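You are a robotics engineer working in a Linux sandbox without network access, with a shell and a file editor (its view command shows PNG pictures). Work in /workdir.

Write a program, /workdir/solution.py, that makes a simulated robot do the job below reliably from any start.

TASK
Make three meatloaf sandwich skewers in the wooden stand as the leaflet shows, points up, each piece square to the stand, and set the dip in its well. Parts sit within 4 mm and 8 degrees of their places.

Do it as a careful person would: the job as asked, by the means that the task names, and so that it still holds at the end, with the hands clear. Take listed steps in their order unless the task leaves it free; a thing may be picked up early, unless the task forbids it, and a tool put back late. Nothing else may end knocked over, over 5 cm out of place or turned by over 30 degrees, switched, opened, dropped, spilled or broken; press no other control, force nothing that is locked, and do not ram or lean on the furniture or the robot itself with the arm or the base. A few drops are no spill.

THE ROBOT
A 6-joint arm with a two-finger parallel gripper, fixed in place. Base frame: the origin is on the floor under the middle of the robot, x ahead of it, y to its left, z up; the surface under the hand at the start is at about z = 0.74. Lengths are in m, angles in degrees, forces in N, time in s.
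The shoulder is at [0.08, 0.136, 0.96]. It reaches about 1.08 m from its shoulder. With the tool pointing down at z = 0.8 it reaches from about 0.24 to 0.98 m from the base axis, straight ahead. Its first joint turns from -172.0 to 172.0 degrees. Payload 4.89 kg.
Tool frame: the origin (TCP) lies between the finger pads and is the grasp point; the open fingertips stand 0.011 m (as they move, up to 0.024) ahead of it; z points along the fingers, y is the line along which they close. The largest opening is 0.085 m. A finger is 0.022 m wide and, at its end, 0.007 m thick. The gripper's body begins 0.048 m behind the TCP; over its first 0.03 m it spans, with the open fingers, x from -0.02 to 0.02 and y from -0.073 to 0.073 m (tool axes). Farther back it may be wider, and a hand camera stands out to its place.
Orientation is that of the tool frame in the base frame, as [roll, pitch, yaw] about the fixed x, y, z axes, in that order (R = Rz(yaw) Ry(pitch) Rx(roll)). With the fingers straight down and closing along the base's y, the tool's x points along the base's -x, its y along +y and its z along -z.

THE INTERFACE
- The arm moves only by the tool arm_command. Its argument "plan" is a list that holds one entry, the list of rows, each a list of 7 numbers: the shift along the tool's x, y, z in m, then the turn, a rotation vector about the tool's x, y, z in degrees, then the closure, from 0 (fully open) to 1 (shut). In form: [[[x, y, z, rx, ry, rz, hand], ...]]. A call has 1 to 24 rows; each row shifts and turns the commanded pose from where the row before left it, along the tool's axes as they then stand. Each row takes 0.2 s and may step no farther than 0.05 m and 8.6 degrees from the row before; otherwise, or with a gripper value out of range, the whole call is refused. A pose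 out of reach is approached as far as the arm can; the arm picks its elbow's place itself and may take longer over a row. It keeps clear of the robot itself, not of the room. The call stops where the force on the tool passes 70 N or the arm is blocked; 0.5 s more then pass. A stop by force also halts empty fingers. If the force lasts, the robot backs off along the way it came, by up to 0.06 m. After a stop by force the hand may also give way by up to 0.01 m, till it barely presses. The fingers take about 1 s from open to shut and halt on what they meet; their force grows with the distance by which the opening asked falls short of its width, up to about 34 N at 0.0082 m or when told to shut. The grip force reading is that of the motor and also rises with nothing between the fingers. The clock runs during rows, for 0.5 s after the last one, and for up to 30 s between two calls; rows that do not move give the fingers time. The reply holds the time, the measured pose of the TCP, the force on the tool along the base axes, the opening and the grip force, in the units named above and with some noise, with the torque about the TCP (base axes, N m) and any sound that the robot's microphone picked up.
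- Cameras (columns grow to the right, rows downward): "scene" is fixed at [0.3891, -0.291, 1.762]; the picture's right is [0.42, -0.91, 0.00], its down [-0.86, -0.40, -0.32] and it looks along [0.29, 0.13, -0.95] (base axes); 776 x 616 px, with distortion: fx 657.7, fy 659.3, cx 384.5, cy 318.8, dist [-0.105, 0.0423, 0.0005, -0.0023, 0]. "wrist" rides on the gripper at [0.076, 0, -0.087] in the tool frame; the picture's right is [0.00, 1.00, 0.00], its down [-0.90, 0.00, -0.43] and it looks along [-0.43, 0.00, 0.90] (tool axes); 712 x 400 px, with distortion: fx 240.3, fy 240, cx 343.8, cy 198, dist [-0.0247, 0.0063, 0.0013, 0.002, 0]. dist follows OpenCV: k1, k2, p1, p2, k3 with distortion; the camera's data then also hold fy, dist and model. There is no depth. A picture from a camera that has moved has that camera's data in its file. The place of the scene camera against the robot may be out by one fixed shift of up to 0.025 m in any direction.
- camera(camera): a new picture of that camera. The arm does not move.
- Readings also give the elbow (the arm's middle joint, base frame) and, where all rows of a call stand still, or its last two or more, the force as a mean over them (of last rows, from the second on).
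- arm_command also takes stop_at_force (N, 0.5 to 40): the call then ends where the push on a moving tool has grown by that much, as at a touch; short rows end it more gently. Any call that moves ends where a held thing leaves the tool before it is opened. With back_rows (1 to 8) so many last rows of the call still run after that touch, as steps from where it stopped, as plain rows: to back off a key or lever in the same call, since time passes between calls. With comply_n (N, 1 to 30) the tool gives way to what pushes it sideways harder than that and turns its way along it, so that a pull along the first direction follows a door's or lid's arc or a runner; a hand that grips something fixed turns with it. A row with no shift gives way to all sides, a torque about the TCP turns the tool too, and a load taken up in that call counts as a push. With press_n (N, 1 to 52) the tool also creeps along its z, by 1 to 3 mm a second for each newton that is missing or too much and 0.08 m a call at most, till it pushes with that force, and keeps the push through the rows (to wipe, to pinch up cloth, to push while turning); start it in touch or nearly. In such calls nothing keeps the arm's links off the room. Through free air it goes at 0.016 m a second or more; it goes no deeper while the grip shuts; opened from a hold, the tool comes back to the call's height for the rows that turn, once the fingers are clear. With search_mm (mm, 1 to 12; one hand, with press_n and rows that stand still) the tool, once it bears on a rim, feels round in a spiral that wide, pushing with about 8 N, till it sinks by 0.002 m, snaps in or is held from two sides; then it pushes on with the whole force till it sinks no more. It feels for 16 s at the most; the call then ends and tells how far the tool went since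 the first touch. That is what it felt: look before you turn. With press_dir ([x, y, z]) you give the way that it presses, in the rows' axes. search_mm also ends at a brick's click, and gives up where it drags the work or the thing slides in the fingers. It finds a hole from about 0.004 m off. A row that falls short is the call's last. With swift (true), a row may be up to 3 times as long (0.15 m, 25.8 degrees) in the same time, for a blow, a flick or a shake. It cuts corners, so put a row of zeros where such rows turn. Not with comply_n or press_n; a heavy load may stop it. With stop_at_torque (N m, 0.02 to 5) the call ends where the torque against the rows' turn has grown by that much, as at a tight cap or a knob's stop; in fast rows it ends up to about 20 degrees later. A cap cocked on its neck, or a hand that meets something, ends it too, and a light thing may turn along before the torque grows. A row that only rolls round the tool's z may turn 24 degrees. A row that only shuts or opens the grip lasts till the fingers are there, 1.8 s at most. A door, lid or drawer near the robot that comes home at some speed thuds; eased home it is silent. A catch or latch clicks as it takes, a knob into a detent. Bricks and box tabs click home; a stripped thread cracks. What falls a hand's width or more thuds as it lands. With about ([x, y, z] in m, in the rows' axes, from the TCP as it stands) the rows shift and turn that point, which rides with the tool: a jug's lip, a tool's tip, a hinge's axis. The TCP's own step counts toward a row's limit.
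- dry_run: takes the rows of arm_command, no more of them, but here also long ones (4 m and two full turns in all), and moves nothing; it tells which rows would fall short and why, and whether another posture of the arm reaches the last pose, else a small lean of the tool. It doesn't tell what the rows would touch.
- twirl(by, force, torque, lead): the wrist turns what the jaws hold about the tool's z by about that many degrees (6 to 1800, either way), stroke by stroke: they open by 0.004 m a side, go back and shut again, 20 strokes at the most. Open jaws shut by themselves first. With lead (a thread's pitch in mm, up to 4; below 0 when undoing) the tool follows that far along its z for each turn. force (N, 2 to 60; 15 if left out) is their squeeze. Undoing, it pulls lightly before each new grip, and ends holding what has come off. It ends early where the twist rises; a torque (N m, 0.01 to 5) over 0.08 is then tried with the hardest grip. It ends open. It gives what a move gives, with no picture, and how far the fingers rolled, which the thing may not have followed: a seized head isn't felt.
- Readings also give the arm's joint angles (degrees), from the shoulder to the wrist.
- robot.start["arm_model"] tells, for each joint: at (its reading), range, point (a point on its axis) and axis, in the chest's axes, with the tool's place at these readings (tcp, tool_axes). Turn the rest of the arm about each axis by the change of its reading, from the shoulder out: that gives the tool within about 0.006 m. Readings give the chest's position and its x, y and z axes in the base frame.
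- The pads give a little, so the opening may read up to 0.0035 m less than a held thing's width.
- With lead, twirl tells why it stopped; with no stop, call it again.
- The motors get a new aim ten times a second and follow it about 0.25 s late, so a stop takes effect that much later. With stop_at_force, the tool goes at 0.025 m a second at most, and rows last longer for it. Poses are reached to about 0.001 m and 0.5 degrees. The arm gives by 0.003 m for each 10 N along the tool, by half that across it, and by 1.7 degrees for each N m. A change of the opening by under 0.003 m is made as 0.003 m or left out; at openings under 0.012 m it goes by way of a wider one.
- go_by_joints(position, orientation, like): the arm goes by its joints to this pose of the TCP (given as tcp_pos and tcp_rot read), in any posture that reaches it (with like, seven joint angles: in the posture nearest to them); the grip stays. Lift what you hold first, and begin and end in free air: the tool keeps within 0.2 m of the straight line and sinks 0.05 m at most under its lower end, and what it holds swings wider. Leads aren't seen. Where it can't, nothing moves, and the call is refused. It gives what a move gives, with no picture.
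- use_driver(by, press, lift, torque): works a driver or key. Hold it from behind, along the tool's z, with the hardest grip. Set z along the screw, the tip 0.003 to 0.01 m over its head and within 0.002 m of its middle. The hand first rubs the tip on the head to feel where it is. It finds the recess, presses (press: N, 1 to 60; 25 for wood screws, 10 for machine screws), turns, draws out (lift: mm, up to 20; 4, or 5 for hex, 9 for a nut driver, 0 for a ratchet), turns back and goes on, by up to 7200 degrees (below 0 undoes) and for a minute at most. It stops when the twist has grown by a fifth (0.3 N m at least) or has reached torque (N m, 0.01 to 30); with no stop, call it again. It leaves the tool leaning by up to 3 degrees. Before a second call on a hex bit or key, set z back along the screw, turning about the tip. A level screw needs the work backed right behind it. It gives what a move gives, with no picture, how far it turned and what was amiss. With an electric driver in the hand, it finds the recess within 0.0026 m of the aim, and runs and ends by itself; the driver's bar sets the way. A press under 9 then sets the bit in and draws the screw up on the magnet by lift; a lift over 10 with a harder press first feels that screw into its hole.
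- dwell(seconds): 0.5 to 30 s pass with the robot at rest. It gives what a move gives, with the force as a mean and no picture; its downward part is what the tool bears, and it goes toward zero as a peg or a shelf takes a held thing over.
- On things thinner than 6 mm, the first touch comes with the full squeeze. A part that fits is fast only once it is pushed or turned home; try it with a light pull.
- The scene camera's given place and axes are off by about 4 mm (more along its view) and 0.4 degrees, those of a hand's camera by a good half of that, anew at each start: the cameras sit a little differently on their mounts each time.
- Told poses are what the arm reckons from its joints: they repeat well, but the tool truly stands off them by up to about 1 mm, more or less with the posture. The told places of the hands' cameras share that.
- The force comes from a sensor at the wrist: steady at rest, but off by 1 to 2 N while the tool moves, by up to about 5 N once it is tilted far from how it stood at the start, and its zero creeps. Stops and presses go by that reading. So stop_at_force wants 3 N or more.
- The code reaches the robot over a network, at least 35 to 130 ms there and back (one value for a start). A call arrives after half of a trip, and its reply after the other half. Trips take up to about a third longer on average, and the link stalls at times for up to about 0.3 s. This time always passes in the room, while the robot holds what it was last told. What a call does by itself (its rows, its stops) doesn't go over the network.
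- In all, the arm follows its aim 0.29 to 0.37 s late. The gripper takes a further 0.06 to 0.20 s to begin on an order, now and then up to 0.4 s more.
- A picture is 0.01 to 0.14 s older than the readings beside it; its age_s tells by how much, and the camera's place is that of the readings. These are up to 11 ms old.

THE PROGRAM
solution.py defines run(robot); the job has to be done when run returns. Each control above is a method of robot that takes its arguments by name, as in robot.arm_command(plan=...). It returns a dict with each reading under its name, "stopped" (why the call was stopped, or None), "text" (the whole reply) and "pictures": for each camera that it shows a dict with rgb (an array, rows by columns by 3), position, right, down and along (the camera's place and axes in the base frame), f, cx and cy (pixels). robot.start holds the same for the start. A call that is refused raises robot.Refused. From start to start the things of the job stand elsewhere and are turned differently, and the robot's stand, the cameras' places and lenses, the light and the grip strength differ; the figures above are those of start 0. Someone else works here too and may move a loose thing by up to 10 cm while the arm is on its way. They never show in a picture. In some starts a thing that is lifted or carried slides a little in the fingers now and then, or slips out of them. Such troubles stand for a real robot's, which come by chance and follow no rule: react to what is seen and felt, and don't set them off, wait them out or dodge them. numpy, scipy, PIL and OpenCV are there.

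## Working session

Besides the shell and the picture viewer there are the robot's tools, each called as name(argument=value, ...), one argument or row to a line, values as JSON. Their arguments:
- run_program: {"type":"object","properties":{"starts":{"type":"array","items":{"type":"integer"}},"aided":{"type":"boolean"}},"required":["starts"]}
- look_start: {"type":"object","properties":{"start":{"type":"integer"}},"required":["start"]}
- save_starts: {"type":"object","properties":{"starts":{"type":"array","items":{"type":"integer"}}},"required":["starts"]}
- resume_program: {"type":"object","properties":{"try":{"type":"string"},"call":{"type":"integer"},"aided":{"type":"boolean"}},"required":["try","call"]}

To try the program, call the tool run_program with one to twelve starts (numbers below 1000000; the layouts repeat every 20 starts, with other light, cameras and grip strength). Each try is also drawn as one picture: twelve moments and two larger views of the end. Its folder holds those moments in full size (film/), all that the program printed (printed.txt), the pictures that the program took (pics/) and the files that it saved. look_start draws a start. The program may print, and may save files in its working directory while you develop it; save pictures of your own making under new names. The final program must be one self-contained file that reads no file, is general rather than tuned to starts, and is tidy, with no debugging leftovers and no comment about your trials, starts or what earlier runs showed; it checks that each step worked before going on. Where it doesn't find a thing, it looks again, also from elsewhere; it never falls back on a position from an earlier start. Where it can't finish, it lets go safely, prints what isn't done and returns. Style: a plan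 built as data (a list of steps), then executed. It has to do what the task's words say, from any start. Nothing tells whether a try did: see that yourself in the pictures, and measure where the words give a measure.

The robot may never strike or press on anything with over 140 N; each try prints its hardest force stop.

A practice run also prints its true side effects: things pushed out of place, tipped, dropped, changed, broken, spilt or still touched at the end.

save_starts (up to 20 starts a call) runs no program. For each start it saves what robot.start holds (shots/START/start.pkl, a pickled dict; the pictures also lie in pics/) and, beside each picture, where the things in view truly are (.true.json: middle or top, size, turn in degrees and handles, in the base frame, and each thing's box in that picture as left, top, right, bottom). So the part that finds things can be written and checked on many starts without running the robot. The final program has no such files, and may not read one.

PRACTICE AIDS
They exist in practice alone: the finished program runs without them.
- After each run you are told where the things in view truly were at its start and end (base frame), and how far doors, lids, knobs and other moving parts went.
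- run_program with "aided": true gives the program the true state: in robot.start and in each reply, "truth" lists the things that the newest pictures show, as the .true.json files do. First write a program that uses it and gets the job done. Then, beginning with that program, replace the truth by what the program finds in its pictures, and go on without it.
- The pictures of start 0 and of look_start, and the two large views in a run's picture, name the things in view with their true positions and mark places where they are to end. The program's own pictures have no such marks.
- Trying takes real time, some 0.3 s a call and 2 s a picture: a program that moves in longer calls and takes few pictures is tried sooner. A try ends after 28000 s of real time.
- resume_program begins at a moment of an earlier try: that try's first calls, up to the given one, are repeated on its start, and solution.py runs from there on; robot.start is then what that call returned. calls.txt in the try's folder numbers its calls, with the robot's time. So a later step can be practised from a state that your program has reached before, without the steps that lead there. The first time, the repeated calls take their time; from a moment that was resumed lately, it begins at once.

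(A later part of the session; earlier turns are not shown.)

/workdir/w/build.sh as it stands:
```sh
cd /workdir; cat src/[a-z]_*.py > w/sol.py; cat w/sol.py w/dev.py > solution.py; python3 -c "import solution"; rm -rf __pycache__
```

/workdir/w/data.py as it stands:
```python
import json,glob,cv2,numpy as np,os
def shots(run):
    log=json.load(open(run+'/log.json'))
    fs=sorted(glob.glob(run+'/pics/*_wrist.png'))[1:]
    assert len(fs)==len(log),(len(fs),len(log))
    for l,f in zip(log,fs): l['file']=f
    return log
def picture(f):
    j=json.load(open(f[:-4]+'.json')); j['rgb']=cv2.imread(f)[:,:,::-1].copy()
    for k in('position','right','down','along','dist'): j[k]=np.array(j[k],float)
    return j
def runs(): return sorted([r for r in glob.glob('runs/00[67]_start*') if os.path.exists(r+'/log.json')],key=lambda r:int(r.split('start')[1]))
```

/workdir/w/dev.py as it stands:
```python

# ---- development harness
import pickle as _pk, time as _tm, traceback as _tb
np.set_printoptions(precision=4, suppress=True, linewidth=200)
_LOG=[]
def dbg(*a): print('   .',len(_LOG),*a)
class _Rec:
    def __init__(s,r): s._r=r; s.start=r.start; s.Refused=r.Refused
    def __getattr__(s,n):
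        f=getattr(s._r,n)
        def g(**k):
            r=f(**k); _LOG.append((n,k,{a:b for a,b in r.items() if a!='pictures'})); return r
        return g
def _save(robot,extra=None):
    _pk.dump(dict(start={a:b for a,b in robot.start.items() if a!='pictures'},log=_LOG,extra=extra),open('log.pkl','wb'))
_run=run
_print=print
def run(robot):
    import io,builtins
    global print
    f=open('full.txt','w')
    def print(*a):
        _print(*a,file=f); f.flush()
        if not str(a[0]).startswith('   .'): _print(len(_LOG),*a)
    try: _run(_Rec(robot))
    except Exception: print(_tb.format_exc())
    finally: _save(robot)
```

```bash
cd /workdir && cat src/f_job.py | head -330
```

```text
# --------------------------------------------------------------------------- the work

LOOKOUTS = ((0.54, -0.12, 1.12), (0.54, 0.20, 1.12), (0.50, -0.42, 1.12), (0.36, -0.10, 1.15), (0.68, -0.10, 1.12))
LOOK_HEIGHT = 0.130                 # of the TCP over the stand: a held piece clears the skewers
SURVEY_HEIGHT = 0.280
SURVEYS = (                         # TCP places from the middle of the stand; later sets fill the gaps
    [(-0.06, y) for y in (0.33, 0.11, -0.11, -0.33)] + [(0.10, y) for y in (-0.33, -0.11, 0.11, 0.33)],
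    [(0.02, y) for y in (0.44, 0.22, 0.0, -0.22, -0.44)] + [(-0.16, y) for y in (-0.44, -0.22, 0.0, 0.22, 0.44)],
    [(0.18, y) for y in (0.55, 0.36, 0.18, 0.0, -0.18, -0.36, -0.55)] + [(-0.10, y) for y in (-0.55, 0.55)])
CALIBRATION_POSES = (               # x, y, z from the middle hole; yaw, pitch
    (0.00, 0.00, 0.125, 0, 0), (0.01, 0.00, 0.075, 0, 0), (0.00, 0.00, 0.125, 0, -25), (0.04, 0.00, 0.125, 0, 25),
    (0.01, 0.06, 0.125, 45, 0), (0.02, 0.06, 0.125, 90, 0), (0.01, -0.06, 0.125, -45, 0), (0.02, -0.06, 0.125, -90, 0))
ROUND_SKEWER = ((-0.06, -0.085), (-0.065, 0.0), (-0.06, 0.085))    # camera places from what is looked at
BESIDE = ((-0.07, -0.09), (-0.07, 0.09))
FURTHER = ((-0.02, -0.11), (-0.12, 0.0), (-0.02, 0.11))
TOUCH = 3.5
CREEP = 0.0012                      # row length where a touch would dent something
SKEWER_GRIP = 0.032                 # below its point
SKEWER_OPENING = 0.018
RACK_SLOTS = (1, 0, -1)
PROBES = sorted(((0.0011 * along, 0.001 * across) for along in range(-4, 5) for across in (0, -1, 1)),
                key=lambda probe: np.hypot(probe[0], 1.8 * probe[1]))    # along the pads and across them
SQUARE_ENOUGH = 6.0


@dataclass
class Grasp:
    position: np.ndarray
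    axes: np.ndarray
    opening: float
    merit: float


class Cell:
    """What is known of the table, and the actions that the plan is made of."""

    def __init__(self, robot):
        self.hand = Hand(robot)
        self.stand = self.board = self.rack = self.clutter = self.cast = None
        self.things = []                                # the loose ones
        self.unfound = 0                                # how many the last full search did not find
        self.twist = 0                                  # turn of the jaws on round things, new for each try
        self.racked = list(RACK_SLOTS)                  # slots of the rack that hold a skewer
        self.shafts = {}                                # skewers in the stand, by place
        self.stacks = [[] for _ in STAND_HOLES]         # the pieces on each, as last seen

    # ---- room to move

    def stack_top(self, place):
        return stand_holes(self.stand)[place] + UP * sum(piece.kind.height for piece in self.stacks[place])

    @property
    def point_z(self):
        return self.stand.top[2] - STAND_HOLE_DEPTH + SKEWER.height

    def obstacles(self):
        rod = np.array([0.008, 0.008, SKEWER.height])
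        points = [self.rack.point(y=slot * RACK_PITCH, z=SKEWER.height - RACK_SIZE[2]) for slot in self.racked]
        points += [at_height(self.stack_top(place), self.point_z) for place in self.shafts]
        rods = [Block(point, np.eye(3), rod, True) for point in points]
        return [self.stand, self.rack, *self.things, *sum(self.stacks, []), *rods]

    def room(self, points, position, axes, blocks):
        """The least gap between the blocks and points that ride with the tool, or the wrist."""
        points = position + points @ axes.T
        joints, _ = wrist_joints(position, axes)
        gaps = [self.clutter.distance(points).min() + 0.002, self.clutter.distance(joints).min() - WRIST_RADIUS]
        for block in blocks:
            reach = np.linalg.norm(block.size) / 2
            if flat_distance(block.middle, position) < reach + 0.25:
                near = points[points[:, 2] < block.top[2] + reach * np.sin(np.radians(block.tilt)) + 0.02]
                gaps += [block.distance(near).min(initial=1.0), block.distance(joints).min() - WRIST_RADIUS]
        return min(gaps)

    def ground_gap(self, points, position, axes):
        points = position + points @ axes.T
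        return min(self.board.distance(points).min(), points[:, 2].min() - self.clutter.table_z)

    def travel(self, position, axes):
        """Go to a pose clear of everything, and low for as long as possible, so that nothing has far to fall."""
        hand = self.hand
        points, blocks = hand.outline(), self.obstacles()
        tallest = max((kind.height for kind in [thing.kind for thing in self.things] + self.missing()), default=0.006)
        poses = route((hand.position, hand.axes), (at_height(position, hand.position[2]), axes), 0.012)
        level = max(hand.position[2], *(self.board.top[2] + tallest + 0.006 - (points @ pose[1][2]).min() for pose in poses))
        levels = []
        for spot, tool_axes in poses:
            while level < self.point_z + 0.14 and self.room(points, at_height(spot, level), tool_axes, blocks) < 0.01:
                level += 0.01
            levels.append(level)
        legs = [(position, axes, max(level, position[2]))]
        last_low = max(0, levels.count(levels[0]) - 3)
        if hand.load is not None and legs[0][2] > levels[0] + 0.02 and flat_distance(poses[last_low][0], hand.position) > 0.04:
            legs.insert(0, (*poses[last_low], levels[0]))
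        for spot, tool_axes, level in legs:
            if level > hand.position[2] + 0.002:
                hand.shift(UP * (level - hand.position[2]), step=0.045)
            if spot is not position or level > position[2] + 0.001:
                hand.move(drawn_in(at_height(spot, level), tool_axes), tool_axes)
        hand.move(position, axes)

    # ---- looking

    def view_from(self, spot, target):
        """A picture of a target with the camera as near to a spot as the arm allows and the hand not in the way."""
        best = None
        for yaw in self.stand.yaw + np.arange(-120, 121, 30):
            axes = pointing_down(yaw)
            position = drawn_in(spot - axes @ CAMERA, axes)
            if in_reach(position, axes):
                camera = position + axes @ CAMERA
                sight = axes.T @ (target - camera)
                ahead = np.degrees(np.arctan2(-sight[0], sight[2]))
                cramped = max(0, 0.015 - self.room(self.hand.outline(), position, axes, []))
                cost = flat_distance(camera, spot) + 0.01 * max(0, ahead - 24, -4 - ahead) + 0.0004 * abs(yaw) + 20 * cramped
                if best is None or cost < best[0]:
                    best = cost, position, axes
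        self.travel(*best[1:])
        return self.hand.look_past_load()

    def views_of(self, target, offsets):
        """Pictures of a target from camera places given as offsets in the stand's axes."""
        height = self.stand.top[2] + LOOK_HEIGHT - CAMERA[2]
        spots = [at_height(target + self.stand.axes[:, :2] @ offset, height) for offset in offsets]
        if flat_distance(spots[-1], self.hand.position) < flat_distance(spots[0], self.hand.position):
            spots.reverse()
        return [self.view_from(spot, target) for spot in spots]

    def take_stock(self, views, covered=lambda point: True):
        """Replace what is known of the loose things, where the views cover them, by what they show."""
        def wanted(point):
            return covered(point) and all(flat_distance(point, self.stack_top(place)) > 0.008 for place in self.shafts)

        found = find_foods(views, self.board, self.stand, self.cast, wanted)
        kept = [thing for thing in self.things if not covered(thing.top)]
        foods = found + [thing for thing in kept if thing.kind is not DIP] + sum(self.stacks, [])
        pot = find_pot(views, self.board, foods)
        if pot is not None and covered(pot.top):
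            found.append(pot)
            kept = [thing for thing in kept if thing.kind is not DIP]
        self.things = kept + found

    def inspect(self, target):
        """Look closely at what lies round a point."""
        views = self.views_of(target, BESIDE)
        if np.linalg.norm(views[0].position - views[1].position) < 0.1:
            views += self.views_of(target, ((-0.16, 0.0),))

        def covered(point):
            showing = [view for view in views if view.sees(point + circle(0.016, 8)).all()
                       and flat_distance(view.position, point) < 1.05 * (view.position[2] - point[2])]
            return len(showing) > 1

        self.take_stock(views, covered)

    def survey_views(self, places):
        hand, axes = self.hand, pointing_down(self.stand.yaw)
        height = self.stand.top[2] + SURVEY_HEIGHT
        hand.move(drawn_in(at_height(hand.position, height), hand.axes))
        views = []
        for x, y in places:
            hand.move(drawn_in(self.stand.point(x, y, SURVEY_HEIGHT), axes), axes)
            views.append(hand.look_past_load())
        return views

    def missing(self):
        """The kinds of the parts that are not accounted for."""
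        known = [thing.kind for thing in (*self.things, *sum(self.stacks, []), self.hand.load) if thing is not None]
        return [kind for kind in (*FOODS, DIP) for _ in range(kind.count - known.count(kind))]

    def look_everywhere(self, views=()):
        """Go over the table, from ever more places, until every part is accounted for."""
        views = list(views)
        for places in SURVEYS[1 if views else 0:]:
            views += self.survey_views(places)
            self.take_stock(views)
            dbg('look_everywhere', len(self.things), [kind.name for kind in self.missing()])
            self.unfound = len(self.missing())
            if not self.unfound:
                return

    def check_stand(self, views):
        """Make sure that the views show the stand in its place; if not, find it anew."""
        def is_elsewhere(stand):
            return np.linalg.norm(stand_holes(stand) - stand_holes(self.stand), axis=1).max() > 0.0015

        stand = fit_stand(views, self.stand, 0.002)
        if stand is None or is_elsewhere(stand):
            rough = find_stand(*self.survey_views([(0.0, 0.0)]))
            if rough is not None:
                yaw = self.stand.yaw + wrap(rough.yaw - self.stand.yaw, 180)
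                rough = Block(at_height(rough.top, self.stand.top[2]), turn("z", yaw), STAND_SIZE)
                stand = fit_stand(self.views_of(rough.top, FURTHER), rough, 0.009)
        if stand is not None and is_elsewhere(stand):
            for piece in sum(self.stacks, []):
                piece.top, piece.axes = stand.point(*self.stand.local(piece.top)), stand.axes @ self.stand.axes.T @ piece.axes
            self.stand = stand
            raise Trouble("the stand has been moved")

    # ---- taking and leaving things

    def grasp_at(self, thing, axes, pitch, shift, blocks):
        """The best grasp of a thing with these tool axes, shifted sideways from its middle; None if there is none."""
        normal, width = thing.axes[:, 2], thing.kind.width
        corner = np.array([PAD_HALF_WIDTH * np.sign(normal @ axes[:, 0]) * -1, 0.0, fingertip(width)])
        anchor = corner * [min(1.0, abs(pitch) / 40), 0, 1]
        sunk = -normal @ (axes @ (corner - anchor)) if pitch else 0.0
        aside = shift * np.cross(axes[:, 1], normal)
        full = min(0.014, 0.68 * thing.kind.height + 0.0005)
        for overlap in np.arange(full, 0.0045, -0.001):
            position = thing.top - normal * (overlap - sunk) + aside - axes @ anchor
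            if not in_reach(position, axes) or not in_reach(position + normal * HOVER, axes):
                return None
            if min(self.ground_gap(hand_points(width + more), position, axes) for more in (0, 0.012)) > 0.0018:
                break
        else:
            return None
        best = None
        for gap in (0.006, 0.004, 0.0025):
            points = hand_points(width + 2 * gap)
            room = min(self.room(points, position + normal * back, axes, blocks) for back in (0, HOVER / 2))
            merit = min(gap, room) - 0.6 * (full - overlap) - 0.0001 * abs(pitch) - 0.2 * abs(shift) - 4e-6 * abs(heading(axes))
            if room > 0.0005 and (best is None or merit > best.merit):
                best = Grasp(position, axes, width + 2 * gap, merit)
            if room > gap:
                break
        return best

    def best_grasp(self, thing):
        """The grasp that leaves the fingers most room; square on and centred where that is possible."""
        blocks = [block for block in self.obstacles() if block is not thing]
        best = None
        for pitch in (0, -12, 12, -20, 20, -28, 28, -36, 36):
            for shift in (0.0,) if thing.is_round else (0.0, -0.004, 0.004, -0.008, 0.008):
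                if best is None or best.merit < 0.005 - 0.0001 * abs(pitch) - 0.2 * abs(shift):
                    for spin in range(self.twist, 360, 36) if thing.is_round else range(0, 360, 90):
                        grasp = self.grasp_at(thing, thing.axes @ pointing_down(spin, pitch), pitch, shift, blocks)
                        if grasp is not None and (best is None or grasp.merit > best.merit):
                            best = grasp
        return best

    def choose(self, kind):
        """The loose thing of this kind that is easiest to take, as seen from close by just now, and its grasp."""
        def easiest(things):
            pairs = [(thing, self.best_grasp(thing)) for thing in things if thing.kind is kind]
            return max(pairs, key=lambda pair: pair[1].merit if pair[1] else -1, default=(None, None))

        self.twist = (self.twist + 15) % 36
        if len(self.missing()) > self.unfound or all(thing.kind is not kind for thing in self.things):
            self.look_everywhere()
        thing, _ = easiest(self.things)
        if thing is None:
            raise Trouble(f"no {kind.name} is to be seen")
        self.inspect(thing.top)
        thing, grasp = easiest([other for other in self.things if flat_distance(other.top, thing.top) < 0.11])
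        if thing is None:
            raise Trouble(f"the {kind.name} is not where it was")
        if grasp is None:
            raise Trouble(f"the fingers cannot get at the {kind.name}")
        return thing, grasp

    def close_round(self, thing, grasp, hover):
        """Come down on a thing from a hover and take hold of it."""
        hand, kind, normal = self.hand, thing.kind, thing.axes[:, 2]
        if not (hand.move(grasp.position + normal * 0.016, step=0.005, force=TOUCH)
                and hand.move(grasp.position, step=CREEP, force=TOUCH)):
            hand.move(hover, step=0.012)
            raise Trouble(f"a finger met something at the {kind.name}")
        if not hand.close_on(kind):
            hand.set_opening(grasp.opening)
            hand.move(hover, step=0.012)
            raise Trouble(f"the fingers did not close on the {kind.name}")
        hand.hold(thing)

    def take(self, thing, grasp):
        hand, kind = self.hand, thing.kind
        dbg('take', kind.name, thing.top, 'yaw %.1f tilt %.1f' % (thing.yaw, thing.tilt), 'heading %.1f' % heading(grasp.axes), 'lean %.1f' % np.degrees(np.arccos(min(1, -grasp.axes[:, 2] @ thing.axes[:, 2]))), 'open %.1f merit %.1f' % (grasp.opening * 1000, grasp.merit * 1000))
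        hover = grasp.position + thing.axes[:, 2] * HOVER
        hand.set_opening(grasp.opening)
        self.travel(hover, grasp.axes)
        if not lies_as_known(hand.look(), thing):
            raise Trouble(f"the {kind.name} is not where it was")
        self.close_round(thing, grasp, hover)
        if not hand.load_stays(0.004):
            hand.release(grasp.opening)
            hand.move(hover, step=0.012)
            raise Trouble(f"the {kind.name} is not between the fingers")
        self.things = [other for other in self.things if other is not thing]
        hand.move(hover, step=0.012)
        hand.check_load()

    def lay_down(self):
        """Set the held thing flat on the nearest free part of the board."""
        hand, blocks = self.hand, self.obstacles()
        kind, points = hand.load.kind, hand.outline()
        spots = plane_grid(self.board.top + UP * kind.height, (0.4, 0.4), 0.01).reshape(-1, 3)
        free = np.min([-self.board.beside(spots) + 0.015, *(block.beside(spots) for block in blocks)], axis=0)
        cost = np.linalg.norm(spots - hand.position, axis=1) + 15 * np.maximum(0, 0.06 - free)
        yaws = sorted(range(-120, 121, 30), key=lambda yaw: abs(yaw - heading(hand.axes)))
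        for spot in spots[np.argsort(cost)[:400]]:
            for yaw in yaws:
                position, axes = hand.pose_for(spot, turn("z", yaw))
                if (in_reach(position + UP * 0.08, axes) and in_reach(spot + UP * 0.1, pointing_down(yaw))
                        and self.room(points, position, axes, blocks) > 0.008):
                    return self.lay_at(spot, turn("z", yaw))
        raise Trouble(f"there is no room to put the {kind.name} down")

    def lay_at(self, spot, axes):
        hand = self.hand
        kind = hand.load.kind
        dbg('lay_at', kind.name, spot)
        self.travel(*hand.pose_for(spot + UP * HOVER, axes))
        if hand.move(*hand.pose_for(spot + UP * 0.014, axes), step=0.004, force=TOUCH):
            hand.move(*hand.pose_for(spot + UP * 0.0003, axes), step=CREEP, force=TOUCH)
        hand.release(kind.width + 0.010)
        if kind is not SKEWER:
            self.things.append(Block.of(kind, spot, axes))
        hand.shift(UP * (kind.height + 0.02))

    def fetch(self, kind):
        """Take a thing of this kind level; one that can be reached only at a slant is first laid nearer by."""
        for _ in range(3):
            self.take(*self.choose(kind))
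            if self.hand.holds_level():
                return
            self.lay_down()
        raise Trouble(f"the {kind.name} cannot be taken level")

    def free_hand(self):
        """Put down what is held, where it comes to no harm, and draw the hand back."""
```

```bash
cd /workdir && cat src/f_job.py | tail -n +331; cat src/g_plan.py
```

```text
        hand = self.hand
        if hand.load.kind is SKEWER:
            slot = next(slot for slot in RACK_SLOTS if slot not in self.racked)
            mouth = self.rack.point(y=slot * RACK_PITCH)
            self.bring_over(mouth)
            if self.sink(mouth, RACK_SIZE[2]):
                self.racked.insert(0, slot)
                return self.leave(SKEWER_OPENING)
        self.lay_down()

    def roomiest(self, top, yaws):
        """Of the given turns for the held thing at a place, the one that leaves the hand most room."""
        blocks = [block for block in self.obstacles() if block is not self.stand and flat_distance(block.top, top) > 0.01]

        def merit(axes):
            pose = self.hand.pose_for(top, axes)
            room = self.room(hand_points(self.hand.opening + 0.012), *pose, blocks)
            reached = in_reach(*pose) and in_reach(pose[0] + UP * 0.08, pose[1])
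            return min(room, 0.015) - 1e-5 * abs(heading(pose[1]) - heading(self.hand.axes)) - (not reached)

        return max((self.stand.axes @ turn("z", yaw) for yaw in yaws), key=merit)

    def bring_over(self, mouth, yaws=range(-180, 180, 15)):
        """Hold the load upright a little above a hole."""
        height = self.hand.load.size[2]
        axes = self.roomiest(mouth + UP * (height - 0.02), yaws)
        self.travel(*self.hand.pose_for(mouth + UP * (height + 0.018), axes))

    def sink(self, mouth, depth):
        """Lower the held thing into the hole under it; tells whether it went in.

        Where it lands on the rim it is lifted and set down a little aside, as rubbing would drag the stand.
        """
        hand = self.hand
        across = unit(at_height(hand.axes[:, 1], 0.0))

        def foot():
            held = hand.to_base(hand.load)
            return held.point(z=-held.size[2]) - mouth

        for along_pads, across_pads in PROBES:
            aim = along_pads * np.cross(across, UP) + across_pads * across + UP * 0.003
            for _ in range(3):
                if np.linalg.norm(aim - foot()) > 0.0004:
                    hand.shift(aim - foot(), step=0.005, force=TOUCH)
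            start = foot()
            if hand.shift(-UP * (foot()[2] + 0.005), step=CREEP, force=TOUCH):
                hand.shift(-UP * (foot()[2] + depth - 0.0005), step=0.002, force=TOUCH)
            dbg('sunk', (along_pads, across_pads), start * 1000, foot() * 1000, hand.reading['force'])
            if foot()[2] < -0.6 * depth:
                return True
            hand.shift(UP * max(0.004, 0.003 - foot()[2]), step=0.004)
        hand.shift(UP * 0.015)
        return False

    def leave(self, opening):
        """Let go of a thing that stands in a hole and draw the hand off it."""
        self.hand.release(opening)
        self.hand.shift(UP * (SKEWER_GRIP + 0.04), step=0.015)

    # ---- step: find the stand and calibrate the camera on it

    def locate_stand(self):
        hand = self.hand
        hand.move(at_height(hand.position, max(hand.position[2], LOOKOUTS[0][2] - 0.04)))
        for lookout in LOOKOUTS:
            hand.move(lookout, pointing_down(0))
            rough = find_stand(hand.look())
            if rough is not None:
                hand.move(rough.point(z=LOOK_HEIGHT + 0.02), pointing_down(rough.yaw))
                stand = orient_stand(hand.look(), rough)
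                if stand is not None:
                    break
                hand.move(at_height(hand.position, lookout[2]))
        else:
            raise Trouble("the stand is not to be seen")
        views = []
        for x, y, z, yaw, pitch in CALIBRATION_POSES:
            pose = stand_holes(stand)[1] + rough.axes @ [x, y, z], pointing_down(rough.yaw + yaw, pitch)
            if in_reach(*pose):
                hand.move(*pose)
                views.append(hand.look())
        result = calibrate(views, stand)
        if result is None:
            raise Trouble("the holes of the stand do not show clearly")
        hand.mount, self.stand = result
        dbg('stand', self.stand.top, self.stand.yaw, hand.mount[:3] * 1000, np.degrees(hand.mount[3:]))

    def stand_is_known(self):
        return self.stand is not None

    # ---- step: map the board

    def map_board(self):
        views = []
        for places in SURVEYS:
            views += self.survey_views(places)
            self.board = find_board(views, self.stand)
            self.rack = self.board and find_rack(views, self.stand, self.board)
            if self.rack is not None:
                break
        else:
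            raise Trouble("the board with the rack of skewers is not to be seen")
        self.cast = colour_cast(views, self.board)
        self.take_stock(views)
        dbg('stock', len(self.things), [kind.name for kind in self.missing()], self.cast, self.stand.local(self.rack.top))
        if self.missing():
            self.look_everywhere(views)
        self.clutter = Clutter(views, self.board, self.things)

    def board_is_mapped(self):
        return self.clutter is not None

    # ---- step: stand a skewer in the stand

    def take_from_rack(self):
        hand = self.hand
        pivot = self.rack.point(y=self.racked[0] * RACK_PITCH, z=-RACK_SIZE[2] / 2)
        point_z = self.board.top[2] + SKEWER.height
        views = self.views_of(pivot + UP * 0.05, ROUND_SKEWER)
        self.check_stand(views)
        shaft = fit_shaft(views, pivot, self.rack.top[2] + 0.006, point_z - SKEWER_POINT, 0.004)
        if shaft is None:
            self.racked.append(self.racked.pop(0))
            raise Trouble("the skewer is not to be seen in the rack")
        axes = pointing_down(self.rack.yaw)
        slope = axes[:2, 0] * (shaft.slope @ axes[:2, 0])      # the jaws take out the rest of the lean
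        upright = Shaft(shaft.pivot, slope)
        grip = upright.at(point_z - SKEWER_GRIP)
        hand.set_opening(SKEWER_OPENING)
        self.travel(grip + UP * (SKEWER_GRIP + 0.04), axes)
        if not hand.move(grip, step=0.005, force=TOUCH):
            hand.shift(UP * 0.06)
            raise Trouble("a finger met the skewer's point")
        if not hand.close_on(SKEWER) or hand.reading["width"] < SKEWER.width / 2:
            self.leave(SKEWER_OPENING)
            raise Trouble("the fingers did not close on the skewer")
        hand.hold(Block.of(SKEWER, upright.at(point_z), tipped((-slope[1], slope[0]))))
        self.racked.pop(0)
        hand.shift(UP * (RACK_SIZE[2] + 0.02), step=0.008)

    def plant_skewer(self, place):
        if not self.racked:
            raise Trouble("no skewer is left in the rack")
        self.take_from_rack()
        hole = stand_holes(self.stand)[place]
        self.bring_over(hole)
        hole = centre_dot(self.hand.look(), hole, STAND_HOLE, reach=0.003)
        dbg('hole', None if hole is None else (hole - stand_holes(self.stand)[place]) * 1000)
        if hole is None:
            raise Trouble("the hole is not to be seen")
        if not self.sink(hole, STAND_HOLE_DEPTH):
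            raise Trouble("the skewer did not go into its hole")
        self.leave(SKEWER_OPENING)

    def skewer_stands(self, place):
        """Look for the skewer in a hole of the stand and note how it leans."""
        for offsets in (ROUND_SKEWER, FURTHER):
            top = self.stack_top(place)
            views = self.views_of(at_height(top, self.point_z - 0.03), offsets)
            self.check_stand(views)
            pivot = stand_holes(self.stand)[place] - UP * STAND_HOLE_DEPTH / 2
            shaft = fit_shaft(views, pivot, top[2] + 0.005, self.point_z - SKEWER_POINT, 0.0012)
            if shaft is not None:
                self.shafts[place] = shaft
                return True
        return False

    # ---- step: thread a piece

    def pierce(self, place, axes):
        """Bring the held piece over a skewer's point and down until the point is through."""
        hand, height = self.hand, self.hand.load.size[2]
        point = self.shafts[place].at(self.point_z)
        self.travel(*hand.pose_for(point + UP * (height + 0.016), axes))
        hand.check_load()
        hand.move(*hand.pose_for(point + UP * (height + 0.003), axes), step=0.006)
        if not (hand.move(*hand.pose_for(point + UP * (height - 0.006), axes), step=CREEP, force=TOUCH)
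                and hand.move(*hand.pose_for(point + UP * 0.001, axes), step=0.002, force=TOUCH)
                and hand.load_stays(0.003)):
            hand.shift(UP * (height + 0.015), step=0.004)
            raise Trouble("the piece did not go over the skewer's point")

    def thread(self, place, level, kind):
        hand = self.hand
        if len(self.stacks[place]) > level:
            return self.square_up(self.stacks[place][level])
        if not self.skewer_stands(place):
            raise Trouble("the skewer is not to be seen")
        self.fetch(kind)
        top = self.stack_top(place) + UP * kind.height
        axes = self.roomiest(top + UP * 0.01, (90, -90))
        self.pierce(place, axes)
        position, _ = hand.pose_for(top + UP * 0.0008, axes)
        position[2] = max(position[2], self.point_z - PALM + 0.002)
        hand.load = None                                    # the skewer keeps it from here on
        self.stacks[place].append(Block.of(kind, top, axes))
        if hand.move(position + UP * 0.004, step=0.004, force=TOUCH):
            hand.move(position, step=CREEP, force=TOUCH)
        dbg('release', (hand.measured()[0] - position) * 1000, hand.reading['force'])
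        hand.set_opening(kind.width + 0.008)
        hand.shift(UP * (self.point_z + 0.035 - hand.position[2]), step=0.02)

    def askew(self, piece):
        return 0.0 if piece.is_round else wrap(piece.yaw - self.stand.yaw, 90)

    def square_up(self, piece):
        """Turn a piece on its skewer until it is square to the stand."""
        hand, askew = self.hand, self.askew(piece)
        if abs(askew) < SQUARE_ENOUGH:
            return
        grasp = self.best_grasp(piece)
        if grasp is None:
            raise Trouble(f"the fingers cannot get at the {piece.kind.name} to turn it")
        hover = grasp.position + UP * (self.point_z + 0.01 - piece.top[2])
        hand.set_opening(grasp.opening)
        self.travel(hover, grasp.axes)
        self.close_round(piece, grasp, hover)
        position, axes = hand.pose_for(piece.top + UP * 0.001, turn("z", heading(hand.axes) - askew))
        hand.load = None
        hand.move(position, axes, step=0.002, force=TOUCH)
        hand.set_opening(grasp.opening)
        hand.shift(hover - grasp.position)

    def piece_is_on(self, place, level, kind):
        """Look for a piece at its level of a stack; tells whether it lies there, square to the stand."""
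        for offsets in (BESIDE, FURTHER):
            top = stand_holes(self.stand)[place] + UP * sum(piece.size[2] for piece in (*self.stacks[place][:level], kind))
            views = self.views_of(top + UP * 0.01, offsets)
            self.check_stand(views)
            piece = fit_stacked(views, kind, top, self.cast)
            if piece is not None:
                self.stacks[place][level:] = [piece]
                return abs(self.askew(piece)) < SQUARE_ENOUGH
            if len(self.stacks[place]) == level and not self.missing():
                break
        return False

    # ---- step: set the dip in its well

    @property
    def dip_seat(self):
        return self.stand.point(y=STAND_WELL, z=DIP.height - WELL_DEPTH)

    def set_dip(self):
        self.fetch(DIP)
        well = self.stand.point(y=STAND_WELL)
        self.bring_over(well, (90, -90))
        self.hand.check_load()
        if not self.sink(well, WELL_DEPTH):
            raise Trouble("the pot did not go into the well")
        self.leave(DIP.width + 0.010)

    def dip_is_in(self):
        views = self.views_of(self.dip_seat, ROUND_SKEWER)
        self.check_stand(views)
        pot, support = fit_pot(views, self.dip_seat)
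        dbg('pot', (pot.top - self.dip_seat) * 1000, pot.tilt, support)
        return support > 0.35 and np.linalg.norm(pot.top - self.dip_seat) < 0.004 and pot.tilt < 6

    # ---- step: take the hand away

    def withdraw(self):
        self.travel(self.stand.point(x=-0.10, z=SURVEY_HEIGHT), pointing_down(self.stand.yaw))

    def hand_is_clear(self):
        return self.hand.load is None and self.hand.measured()[0][2] > self.point_z + 0.1


# --------------------------------------------------------------------------- the plan

@dataclass
class Step:
    aim: str
    action: Callable
    check: Callable
    arguments: tuple = ()


LAYERS = ((TOAST,) * 3, (MEATLOAF,) * 3, (TOMATO, CHEESE, CUCUMBER), (TOAST,) * 3)     # from the end without the well
PLAN = [
    Step("find the stand", Cell.locate_stand, Cell.stand_is_known),
    Step("find the rack and the parts", Cell.map_board, Cell.board_is_mapped),
    *(Step(f"stand skewer {place + 1} in its hole", Cell.plant_skewer, Cell.skewer_stands, (place,)) for place in range(3)),
    *(Step(f"thread {kind.name} on skewer {place + 1} as layer {level + 1}", Cell.thread, Cell.piece_is_on,
           (place, level, kind))
      for level, layer in enumerate(LAYERS) for place, kind in enumerate(layer)),
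    Step("set the dip in its well", Cell.set_dip, Cell.dip_is_in),
    Step("take the hand away", Cell.withdraw, Cell.hand_is_clear),
]
ATTEMPTS = 6


def attempt(aim, action, *arguments):
    """The action's result; if it meets trouble, say so and give None."""
    try:
        return action(*arguments)
    except Trouble as trouble:
        print(f"{aim}: {trouble}")


def carry_out(cell, step):
    """Try a step until its check passes."""
    for _ in range(ATTEMPTS):
        dbg('STEP', step.aim, cell.hand.reading['clock'])
        attempt(step.aim, step.action, cell, *step.arguments)
        for _ in range(ATTEMPTS):
            if cell.hand.load is not None:
                attempt("free the hand", cell.free_hand)
        if attempt(step.aim, step.check, cell, *step.arguments):
            return True
    return False


def run(robot):
    cell = Cell(robot)
    for index, step in enumerate(PLAN):
        if not carry_out(cell, step):
            print("Not done:", "; ".join(later.aim for later in PLAN[index:]))
            return
    print("The three skewers and the dip are in the stand.")
```

```bash
cd /workdir && ls runs | tail -30; cat w/replay.py; cat w/t_things.py; cat w/ed.py; cat w/show.py
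```

```text
006_start20
006_start21
006_start22
006_start23
006_start24
006_start25
006_start26
006_start27
006_start28
006_start29
007_start0
008_start31
008_start33
009_start40
009_start51
009_start53
010_start40
011_start41
011_start42
011_start43
011_start45
011_start46
011_start48
011_start55
011_start58
012_start43
013_start43
013_start58
014_start43
014_start45
import pickle,glob,json,cv2,numpy as np
from data import picture
class Replay:
    class Refused(Exception): pass
    def __init__(s,run):
        d=pickle.load(open(run+'/log.pkl','rb')); s.start=d['start']; s.log=d['log']; s.i=0; s.extra=d['extra']
        fs=sorted(glob.glob(run+'/pics/*_wrist.png'),key=lambda f:int(f.split('/')[-1].split('_')[0]))
        cams=[i for i,l in enumerate(s.log) if l[0]=='camera' and l[1]['camera']=='wrist']
        s.file=dict(zip(cams,fs[len(fs)-len(cams):]))
    def reply(s,i):
        r=dict(s.log[i][2])
        if i in s.file: r['pictures']={'wrist':picture(s.file[i])}
        return r
    def reading(s,i):
        return next((s.log[j][2] for j in range(i,-1,-1) if 'tcp_pos' in s.log[j][2]),s.start)
    def view(s,i,sol,mount=np.zeros(6)):
        h=sol.Hand(s); h.reading=s.reading(i); h.mount=mount; s.i=i; return h.look()
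    def camera(s,**k):
        while s.log[s.i][0]!='camera': s.i+=1
        s.i+=1; return s.reply(s.i-1)
    def arm_command(s,**k):
        assert s.log[s.i][0]=='arm_command',(s.i,s.log[s.i][0])
        s.i+=1; return s.reply(s.i-1)
import sys,time,pickle; sys.path.insert(0,'w')
from data import *
from sol import *
np.set_printoptions(precision=2,suppress=True,linewidth=170)
cal=pickle.load(open('w/cal.pkl','rb'))
R=[]
def cmp(r,tag,things,T,only=None):
    for f in things:
        t=min(T,key=lambda t:flat_distance(t['centre'],f.middle)); d=(f.middle-t['centre'])*1e3
        dy=0 if f.is_round else wrap(f.yaw-t['yaw'],90)
        bad=np.abs(d).max()>(2.5 if tag=='close' else 4) or abs(dy)>4 or abs(f.tilt-t['tilt'])>4 or f.kind.name not in t['name']
        R.append((tag,f.kind.name,*d,dy,f.tilt-t['tilt'],f.support,t['tilt'],bad))
        if bad or (t['tilt'] and tag=='close' and '-v' in sys.argv): print(r[-2:],tag,'BAD' if bad else 'ok',f.kind.name,t['name'],d,'dyaw %.1f tilt %.1f/%d sup %.2f'%(dy,f.tilt,t['tilt'],f.support),np.array(f.dbg))
for r in runs():
    L=shots(r); m,top,axes=cal[r]; stand=Block(top,axes,STAND_SIZE)
    T=list({tuple(t['centre']):t for l in L for t in l['truth'] if t['name'].split()[-1] in('square','slice','pot')}.values())
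    def V(l):
        v=View(picture(l['file']),m); v.clear[228:]=0; return v
    S=[V(l) for l in L if l['label']=='survey']
    t0=time.time(); board=find_board(S,stand); t1=time.time(); rack=find_rack(S,stand,board); t2=time.time()
    print(r[-2:],'board',stand.local(board.top)*1e3,board.size*1e3,round(board.yaw,1),'rack',rack and (stand.local(rack.top)*1e3,round(rack.score,2),np.array(rack.second)),'t',round(t1-t0,1),round(t2-t1,1))
    if rack:
        RV=[V(l) for l in L if l['label']=='rack']
        for v in RV: v.clear[228:,270:420]=1
        for k in(-1,0,1):
            s=fit_shaft(RV,rack.point(y=k*.045,z=-.01),rack.top[2]+.006,.845,.004)
            if '-s' in sys.argv: print('    shaft',stand.local(s.pivot)*1e3,np.degrees(s.slope),np.array(s.all),np.array(s.best))
    if '-s' in sys.argv: continue
    F=find_foods(S,board,stand); p=find_pot(S,board,F); cmp(r,'survey',F+([p] if p else []),T)
    print('    survey found',len(F),p is not None,round(time.time()-t2,1))
    P=[l for l in L if l['label']=='piece']
    for a,b in zip(P[::2],P[1::2]):
        t=a['extra']
        if t['name'].split()[-1] not in('square','slice','pot'): continue
        vs=[V(a),V(b)]
        F=find_foods(vs,board,stand,lambda p:flat_distance(p,t['centre'])<0.03)
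        if 'pot' in t['name']:
            p=find_pot(vs,board,find_foods(vs,board,stand)); F+=[p] if p else []
        if len(F)!=1: print('   close: found',len(F),t)
        cmp(r,'close',F,T)
for tag in('survey','close'):
  for k in('toast','meatloaf','cheese','tomato','cucumber','dip'):
    A=np.array([x[2:] for x in R if x[0]==tag and x[1]==k and not x[-1]],float)
    if len(A): print(tag,k,len(A),'mean',A.mean(0)[:5],'sd',A.std(0)[:5],'sup min',A[:,5].min().round(2))
def sub(f,a,b,n=1):
    s=open(f).read(); assert s.count(a)>=1,(f,a); assert n==0 or s.count(a)==n,(f,a,s.count(a)); open(f,'w').write(s.replace(a,b))
def between(f,a,b,new):
    s=open(f).read(); i=s.index(a); j=s.index(b,i) if b else len(s); open(f,'w').write(s[:i]+new+s[j:])
A,B,C,D,E,F,G=['src/'+x+'.py' for x in 'a_head b_view c_stand d_things e_hand f_job g_plan'.split()]
import sys,pickle,numpy as np
r=sys.argv[1]; a,b=int(sys.argv[2]),int(sys.argv[3]); name=sys.argv[4] if len(sys.argv)>4 else None
sys.path.insert(0,'w')
from replay import Replay
R=Replay(r)
for i in range(a,min(b+1,len(R.log))):
    n,k,v=R.log[i]
    if n=='arm_command': print(i,len(k['plan'][0]),'rows ask %.1f'%((1-k['plan'][0][-1][6])*85),{x:y for x,y in k.items() if x!='plan'},v['clock'],v['tcp_pos'],v['force'],v['width'],v['finger_force'],(v['stopped'] or '')[:70],{x:v[x] for x in v if 'sound' in x and v[x]})
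    else: print(i,n,R.file.get(i,'').split('/')[-1],[(t['name'][:6],t['centre'],t['size'],t['yaw'],t.get('tilt')) for t in v.get('truth',[]) if name and name in t['name']])
```

```bash
cd /workdir && sh w/build.sh
```

```text
(no output)
```

run_program(
  starts=[41,42,43,45,46,55],
  aided=true,
)

```text
start 41: the program ran to its end; ended at 1212 s after 855 calls; force stops 0; side effects: none; picture: runs/015_start41/film.png
truly, at the start (base frame, m): dip pot middle [0.527, -0.193, 0.771], turned 61.0 degrees; toast square middle [0.761, 0.02, 0.759], turned 96.0 degrees; toast square middle [0.552, 0.237, 0.759], turned 91.0 degrees; steel skewer middle [0.76, -0.031, 0.804], turned -90.0 degrees; meatloaf square middle [0.496, -0.352, 0.76], turned 91.0 degrees; tomato slice middle [0.683, -0.413, 0.757], turned 7.0 degrees; toast square middle [0.549, 0.036, 0.759], turned -150.0 degrees; toast square middle [0.639, 0.256, 0.756], turned 152.0 degrees; steel skewer middle [0.76, -0.076, 0.804], turned -90.0 degrees; meatloaf square middle [0.79, -0.487, 0.748], turned -8.0 degrees; cheese square middle [0.598, -0.503, 0.745], turned -85.0 degrees; toast square middle [0.807, 0.159, 0.757], turned 132.0 degrees; toast square middle [0.728, 0.221, 0.759], turned 155.0 degrees; steel skewer middle [0.76, -0.121, 0.804], turned -90.0 degrees; meatloaf square middle [0.784, -0.378, 0.76], turned 145.0 degrees; cucumber slice middle [0.51, -0.459, 0.755], turned -114.0 degrees
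truly, at the end (base frame, m): dip pot middle [0.661, -0.213, 0.775], turned -17.0 degrees; toast square middle [0.66, -0.136, 0.823], turned 90.0 degrees; toast square middle [0.661, 0.007, 0.783], turned 179.0 degrees; steel skewer middle [0.66, 0.007, 0.808], turned -90.0 degrees; meatloaf square middle [0.66, 0.006, 0.798], turned 180.0 degrees; tomato slice middle [0.661, 0.008, 0.811], turned -74.0 degrees; toast square middle [0.66, -0.137, 0.783], turned -91.0 degrees; toast square middle [0.66, 0.008, 0.823], turned 90.0 degrees; steel skewer middle [0.66, -0.065, 0.808], turned -90.0 degrees; meatloaf square middle [0.661, -0.137, 0.798], turned 90.0 degrees; cheese square middle [0.66, -0.065, 0.811], turned 0.0 degrees; toast square middle [0.661, -0.065, 0.823], turned 180.0 degrees; toast square middle [0.66, -0.066, 0.783], turned 180.0 degrees; steel skewer middle [0.66, -0.137, 0.808], turned -90.0 degrees; meatloaf square middle [0.661, -0.065, 0.798], turned 90.0 degrees; cucumber slice middle [0.66, -0.136, 0.811], turned -127.0 degrees
215 thread toast on skewer 2 as layer 1: the toast has slid in the fingers
218 free the hand: the toast slipped out of the fingers
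445 thread meatloaf on skewer 3 as layer 2: the meatloaf has slid in the fingers
561 thread cheese on skewer 2 as layer 3: the cheese slipped out of the fingers
855 The three skewers and the dip are in the stand.

start 42: the program ran to its end; ended at 881 s after 658 calls; force stops 0; side effects: none; picture: runs/015_start42/film.png
truly, at the start (base frame, m): dip pot middle [0.546, -0.591, 0.759], turned 45.0 degrees; toast square middle [0.557, 0.005, 0.759], turned 98.0 degrees; toast square middle [0.503, -0.121, 0.759], turned -21.0 degrees; steel skewer middle [0.71, -0.131, 0.804], turned -90.0 degrees; meatloaf square middle [0.515, -0.319, 0.76], turned 112.0 degrees; tomato slice middle [0.641, -0.655, 0.745], turned -159.0 degrees; toast square middle [0.67, 0.026, 0.759], turned 107.0 degrees; toast square middle [0.582, 0.071, 0.759], turned 100.0 degrees; steel skewer middle [0.71, -0.176, 0.804], turned -90.0 degrees; meatloaf square middle [0.588, -0.448, 0.76], turned 26.0 degrees; cheese square middle [0.744, -0.513, 0.757], turned -84.0 degrees; toast square middle [0.492, 0.087, 0.759], turned 6.0 degrees; toast square middle [0.636, 0.148, 0.758], turned -112.0 degrees; steel skewer middle [0.71, -0.221, 0.804], turned -90.0 degrees; meatloaf square middle [0.446, -0.515, 0.76], turned -56.0 degrees; cucumber slice middle [0.534, -0.522, 0.757], turned -175.0 degrees
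truly, at the end (base frame, m): dip pot middle [0.546, -0.591, 0.759], turned 45.0 degrees; toast square middle [0.557, 0.005, 0.759], turned 98.0 degrees; toast square middle [0.61, -0.237, 0.783], turned -90.0 degrees; steel skewer middle [0.609, -0.092, 0.808], turned -90.0 degrees; meatloaf square middle [0.609, -0.093, 0.798], turned -180.0 degrees; tomato slice middle [0.609, -0.093, 0.811], turned 115.0 degrees; toast square middle [0.61, -0.166, 0.783], turned -179.0 degrees; toast square middle [0.582, 0.071, 0.759], turned 100.0 degrees; steel skewer middle [0.61, -0.164, 0.808], turned -90.0 degrees; meatloaf square middle [0.61, -0.165, 0.798], turned 90.0 degrees; cheese square middle [0.504, -0.165, 0.757], turned 0.0 degrees; toast square middle [0.61, -0.092, 0.783], turned 90.0 degrees; toast square middle [0.636, 0.148, 0.758], turned -112.0 degrees; steel skewer middle [0.608, -0.238, 0.808], turned -90.0 degrees; meatloaf square middle [0.61, -0.238, 0.798], turned 0.0 degrees; cucumber slice middle [0.534, -0.522, 0.757], turned -175.0 degrees
475 thread cheese on skewer 2 as layer 3: the cheese has slid in the fingers
496 thread cheese on skewer 2 as layer 3: the cheese is not where it was
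534 thread cheese on skewer 2 as layer 3: the cheese is not where it was
572 thread cheese on skewer 2 as layer 3: the cheese is not where it was
610 thread cheese on skewer 2 as layer 3: the cheese is not where it was
648 thread cheese on skewer 2 as layer 3: the cheese is not where it was
658 Not done: thread cheese on skewer 2 as layer 3; thread cucumber on skewer 3 as layer 3; thread toast on skewer 1 as layer 4; thread toast on skewer 2 as layer 4; thread toast on skewer 3 as layer 4; set the dip in its well; take the hand away

start 43: the program ran to its end; ended at 834 s after 636 calls; force stops 0; side effects: none; picture: runs/015_start43/film.png
truly, at the start (base frame, m): dip pot middle [0.462, -0.287, 0.771], turned -169.0 degrees; toast square middle [0.511, -0.01, 0.759], turned 78.0 degrees; toast square middle [0.501, 0.199, 0.758], turned 33.0 degrees; steel skewer middle [0.71, -0.081, 0.804], turned -90.0 degrees; meatloaf square middle [0.454, -0.376, 0.76], turned 43.0 degrees; tomato slice middle [0.527, -0.406, 0.757], turned -75.0 degrees; toast square middle [0.695, -0.005, 0.759], turned 165.0 degrees; toast square middle [0.597, 0.114, 0.759], turned -127.0 degrees; steel skewer middle [0.71, -0.126, 0.804], turned -90.0 degrees; meatloaf square middle [0.722, -0.498, 0.76], turned -44.0 degrees; cheese square middle [0.499, -0.52, 0.753], turned -141.0 degrees; toast square middle [0.715, 0.194, 0.759], turned 164.0 degrees; toast square middle [0.76, 0.103, 0.756], turned -83.0 degrees; steel skewer middle [0.71, -0.171, 0.804], turned -90.0 degrees; meatloaf square middle [0.498, -0.183, 0.76], turned 27.0 degrees; cucumber slice middle [0.59, -0.564, 0.745], turned -140.0 degrees
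truly, at the end (base frame, m): dip pot middle [0.61, -0.262, 0.775], turned -94.0 degrees; toast square middle [0.61, -0.114, 0.783], turned 0.0 degrees; toast square middle [0.61, -0.187, 0.823], turned 90.0 degrees; steel skewer middle [0.61, -0.043, 0.808], turned -90.0 degrees; meatloaf square middle [0.61, -0.186, 0.798], turned 90.0 degrees; tomato slice middle [0.61, -0.045, 0.811], turned -162.0 degrees; toast square middle [0.611, -0.186, 0.783], turned 91.0 degrees; toast square middle [0.611, -0.114, 0.823], turned 180.0 degrees; steel skewer middle [0.61, -0.115, 0.808], turned -90.0 degrees; meatloaf square middle [0.61, -0.115, 0.798], turned -90.0 degrees; cheese square middle [0.61, -0.115, 0.811], turned -90.0 degrees; toast square middle [0.611, -0.043, 0.823], turned 90.0 degrees; toast square middle [0.61, -0.043, 0.783], turned -1.0 degrees; steel skewer middle [0.61, -0.187, 0.808], turned -90.0 degrees; meatloaf square middle [0.61, -0.043, 0.798], turned 90.0 degrees; cucumber slice middle [0.61, -0.187, 0.811], turned 138.0 degrees
636 The three skewers and the dip are in the stand.

start 45: the program ran to its end; ended at 884 s after 671 calls; force stops 0; side effects: none; picture: runs/015_start45/film.png
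truly, at the start (base frame, m): dip pot middle [0.476, -0.105, 0.771], turned 97.0 degrees; toast square middle [0.508, 0.305, 0.756], turned -18.0 degrees; toast square middle [0.576, 0.288, 0.759], turned 178.0 degrees; steel skewer middle [0.71, 0.019, 0.804], turned -90.0 degrees; meatloaf square middle [0.461, -0.213, 0.76], turned 110.0 degrees; tomato slice middle [0.482, -0.29, 0.757], turned 118.0 degrees; toast square middle [0.602, 0.208, 0.759], turned -97.0 degrees; toast square middle [0.715, 0.07, 0.759], turned 20.0 degrees; steel skewer middle [0.71, -0.026, 0.804], turned -90.0 degrees; meatloaf square middle [0.588, -0.285, 0.76], turned -170.0 degrees; cheese square middle [0.486, -0.395, 0.757], turned -137.0 degrees; toast square middle [0.702, 0.167, 0.759], turned -162.0 degrees; toast square middle [0.652, 0.284, 0.759], turned 159.0 degrees; steel skewer middle [0.71, -0.071, 0.804], turned -90.0 degrees; meatloaf square middle [0.704, -0.227, 0.76], turned -72.0 degrees; cucumber slice middle [0.489, -0.476, 0.745], turned -130.0 degrees
truly, at the end (base frame, m): dip pot middle [0.61, -0.163, 0.775], turned 12.0 degrees; toast square middle [0.61, -0.014, 0.823], turned -90.0 degrees; toast square middle [0.61, 0.058, 0.783], turned 90.0 degrees; steel skewer middle [0.61, 0.058, 0.808], turned -90.0 degrees; meatloaf square middle [0.61, -0.087, 0.798], turned -180.0 degrees; tomato slice middle [0.61, 0.057, 0.811], turned 31.0 degrees; toast square middle [0.61, -0.014, 0.783], turned 180.0 degrees; toast square middle [0.611, -0.086, 0.823], turned 0.0 degrees; steel skewer middle [0.609, -0.015, 0.808], turned -90.0 degrees; meatloaf square middle [0.611, 0.057, 0.798], turned -90.0 degrees; cheese square middle [0.611, -0.015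, 0.811], turned -90.0 degrees; toast square middle [0.611, -0.088, 0.783], turned -90.0 degrees; toast square middle [0.611, 0.057, 0.823], turned 90.0 degrees; steel skewer middle [0.611, -0.086, 0.808], turned -90.0 degrees; meatloaf square middle [0.609, -0.015, 0.798], turned 0.0 degrees; cucumber slice middle [0.61, -0.087, 0.811], turned 150.0 degrees
515 thread toast on skewer 1 as layer 4: the toast is not where it was
671 The three skewers and the dip are in the stand.

start 46: the program ran to its end; ended at 1057 s after 809 calls; force stops 0; side effects: none; picture: runs/015_start46/film.png
truly, at the start (base frame, m): dip pot middle [0.556, -0.277, 0.771], turned -56.0 degrees; toast square middle [0.548, -0.037, 0.759], turned 7.0 degrees; toast square middle [0.557, 0.095, 0.759], turned -88.0 degrees; steel skewer middle [0.76, -0.132, 0.804], turned -90.0 degrees; meatloaf square middle [0.796, -0.583, 0.754], turned -139.0 degrees; tomato slice middle [0.709, -0.44, 0.757], turned -31.0 degrees; toast square middle [0.812, 0.077, 0.756], turned 125.0 degrees; toast square middle [0.765, -0.071, 0.759], turned -174.0 degrees; steel skewer middle [0.76, -0.177, 0.804], turned -90.0 degrees; meatloaf square middle [0.609, -0.603, 0.748], turned 146.0 degrees; cheese square middle [0.699, -0.607, 0.745], turned -14.0 degrees; toast square middle [0.74, 0.152, 0.757], turned 98.0 degrees; toast square middle [0.655, 0.083, 0.759], turned -80.0 degrees; steel skewer middle [0.76, -0.222, 0.804], turned -90.0 degrees; meatloaf square middle [0.764, -0.339, 0.76], turned -127.0 degrees; cucumber slice middle [0.537, -0.527, 0.757], turned 170.0 degrees
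truly, at the end (base frame, m): dip pot middle [0.66, -0.313, 0.775], turned 28.0 degrees; toast square middle [0.66, -0.165, 0.783], turned 90.0 degrees; toast square middle [0.66, -0.094, 0.783], turned 2.0 degrees; steel skewer middle [0.66, -0.093, 0.808], turned -91.0 degrees; meatloaf square middle [0.66, -0.236, 0.798], turned -90.0 degrees; tomato slice middle [0.661, -0.093, 0.811], turned -33.0 degrees; toast square middle [0.66, -0.094, 0.823], turned 90.0 degrees; toast square middle [0.66, -0.165, 0.823], turned 180.0 degrees; steel skewer middle [0.659, -0.166, 0.808], turned -90.0 degrees; meatloaf square middle [0.66, -0.093, 0.798], turned 180.0 degrees; cheese square middle [0.66, -0.165, 0.811], turned -90.0 degrees; toast square middle [0.659, -0.237, 0.823], turned 90.0 degrees; toast square middle [0.66, -0.237, 0.783], turned 1.0 degrees; steel skewer middle [0.66, -0.237, 0.808], turned -90.0 degrees; meatloaf square middle [0.66, -0.165, 0.798], turned -180.0 degrees; skewer stand middle [0.66, -0.205, 0.764], turned -90.0 degrees
271 thread meatloaf on skewer 1 as layer 2: the meatloaf slipped out of the fingers
488 thread tomato on skewer 1 as layer 3: the tomato has slid in the fingers
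653 thread toast on skewer 1 as layer 4: the toast has slid in the fingers
809 The three skewers and the dip are in the stand.

start 55: the program ran to its end; ended at 838 s after 655 calls; force stops 0; side effects: none; picture: runs/015_start55/film.png
truly, at the start (base frame, m): dip pot middle [0.675, -0.525, 0.765], turned -91.0 degrees; toast square middle [0.748, 0.155, 0.759], turned 165.0 degrees; toast square middle [0.699, -0.025, 0.759], turned -110.0 degrees; steel skewer middle [0.71, -0.082, 0.804], turned -90.0 degrees; meatloaf square middle [0.611, -0.407, 0.76], turned -67.0 degrees; tomato slice middle [0.526, -0.579, 0.745], turned -96.0 degrees; toast square middle [0.499, -0.065, 0.759], turned -70.0 degrees; toast square middle [0.595, 0.145, 0.759], turned -85.0 degrees; steel skewer middle [0.71, -0.127, 0.804], turned -90.0 degrees; meatloaf square middle [0.444, -0.5, 0.76], turned 77.0 degrees; cheese square middle [0.745, -0.465, 0.757], turned -66.0 degrees; toast square middle [0.524, 0.112, 0.759], turned 57.0 degrees; toast square middle [0.725, 0.065, 0.759], turned -87.0 degrees; steel skewer middle [0.71, -0.172, 0.804], turned -90.0 degrees; meatloaf square middle [0.727, -0.234, 0.76], turned 83.0 degrees; cucumber slice middle [0.522, -0.493, 0.757], turned 31.0 degrees
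truly, at the end (base frame, m): dip pot middle [0.61, -0.263, 0.775], turned -17.0 degrees; toast square middle [0.609, -0.187, 0.783], turned 90.0 degrees; toast square middle [0.609, -0.186, 0.823], turned 179.0 degrees; steel skewer middle [0.61, -0.043, 0.808], turned -90.0 degrees; meatloaf square middle [0.61, -0.114, 0.798], turned 0.0 degrees; tomato slice middle [0.609, -0.043, 0.811], turned 176.0 degrees; toast square middle [0.61, -0.043, 0.823], turned 0.0 degrees; toast square middle [0.61, -0.114, 0.783], turned 0.0 degrees; steel skewer middle [0.61, -0.114, 0.808], turned -90.0 degrees; meatloaf square middle [0.609, -0.042, 0.798], turned 0.0 degrees; cheese square middle [0.61, -0.115, 0.811], turned 0.0 degrees; toast square middle [0.609, -0.115, 0.823], turned 0.0 degrees; toast square middle [0.611, -0.043, 0.783], turned 0.0 degrees; steel skewer middle [0.61, -0.186, 0.808], turned -90.0 degrees; meatloaf square middle [0.61, -0.186, 0.798], turned 90.0 degrees; cucumber slice middle [0.609, -0.187, 0.811], turned -50.0 degrees
655 The three skewers and the dip are in the stand.
```

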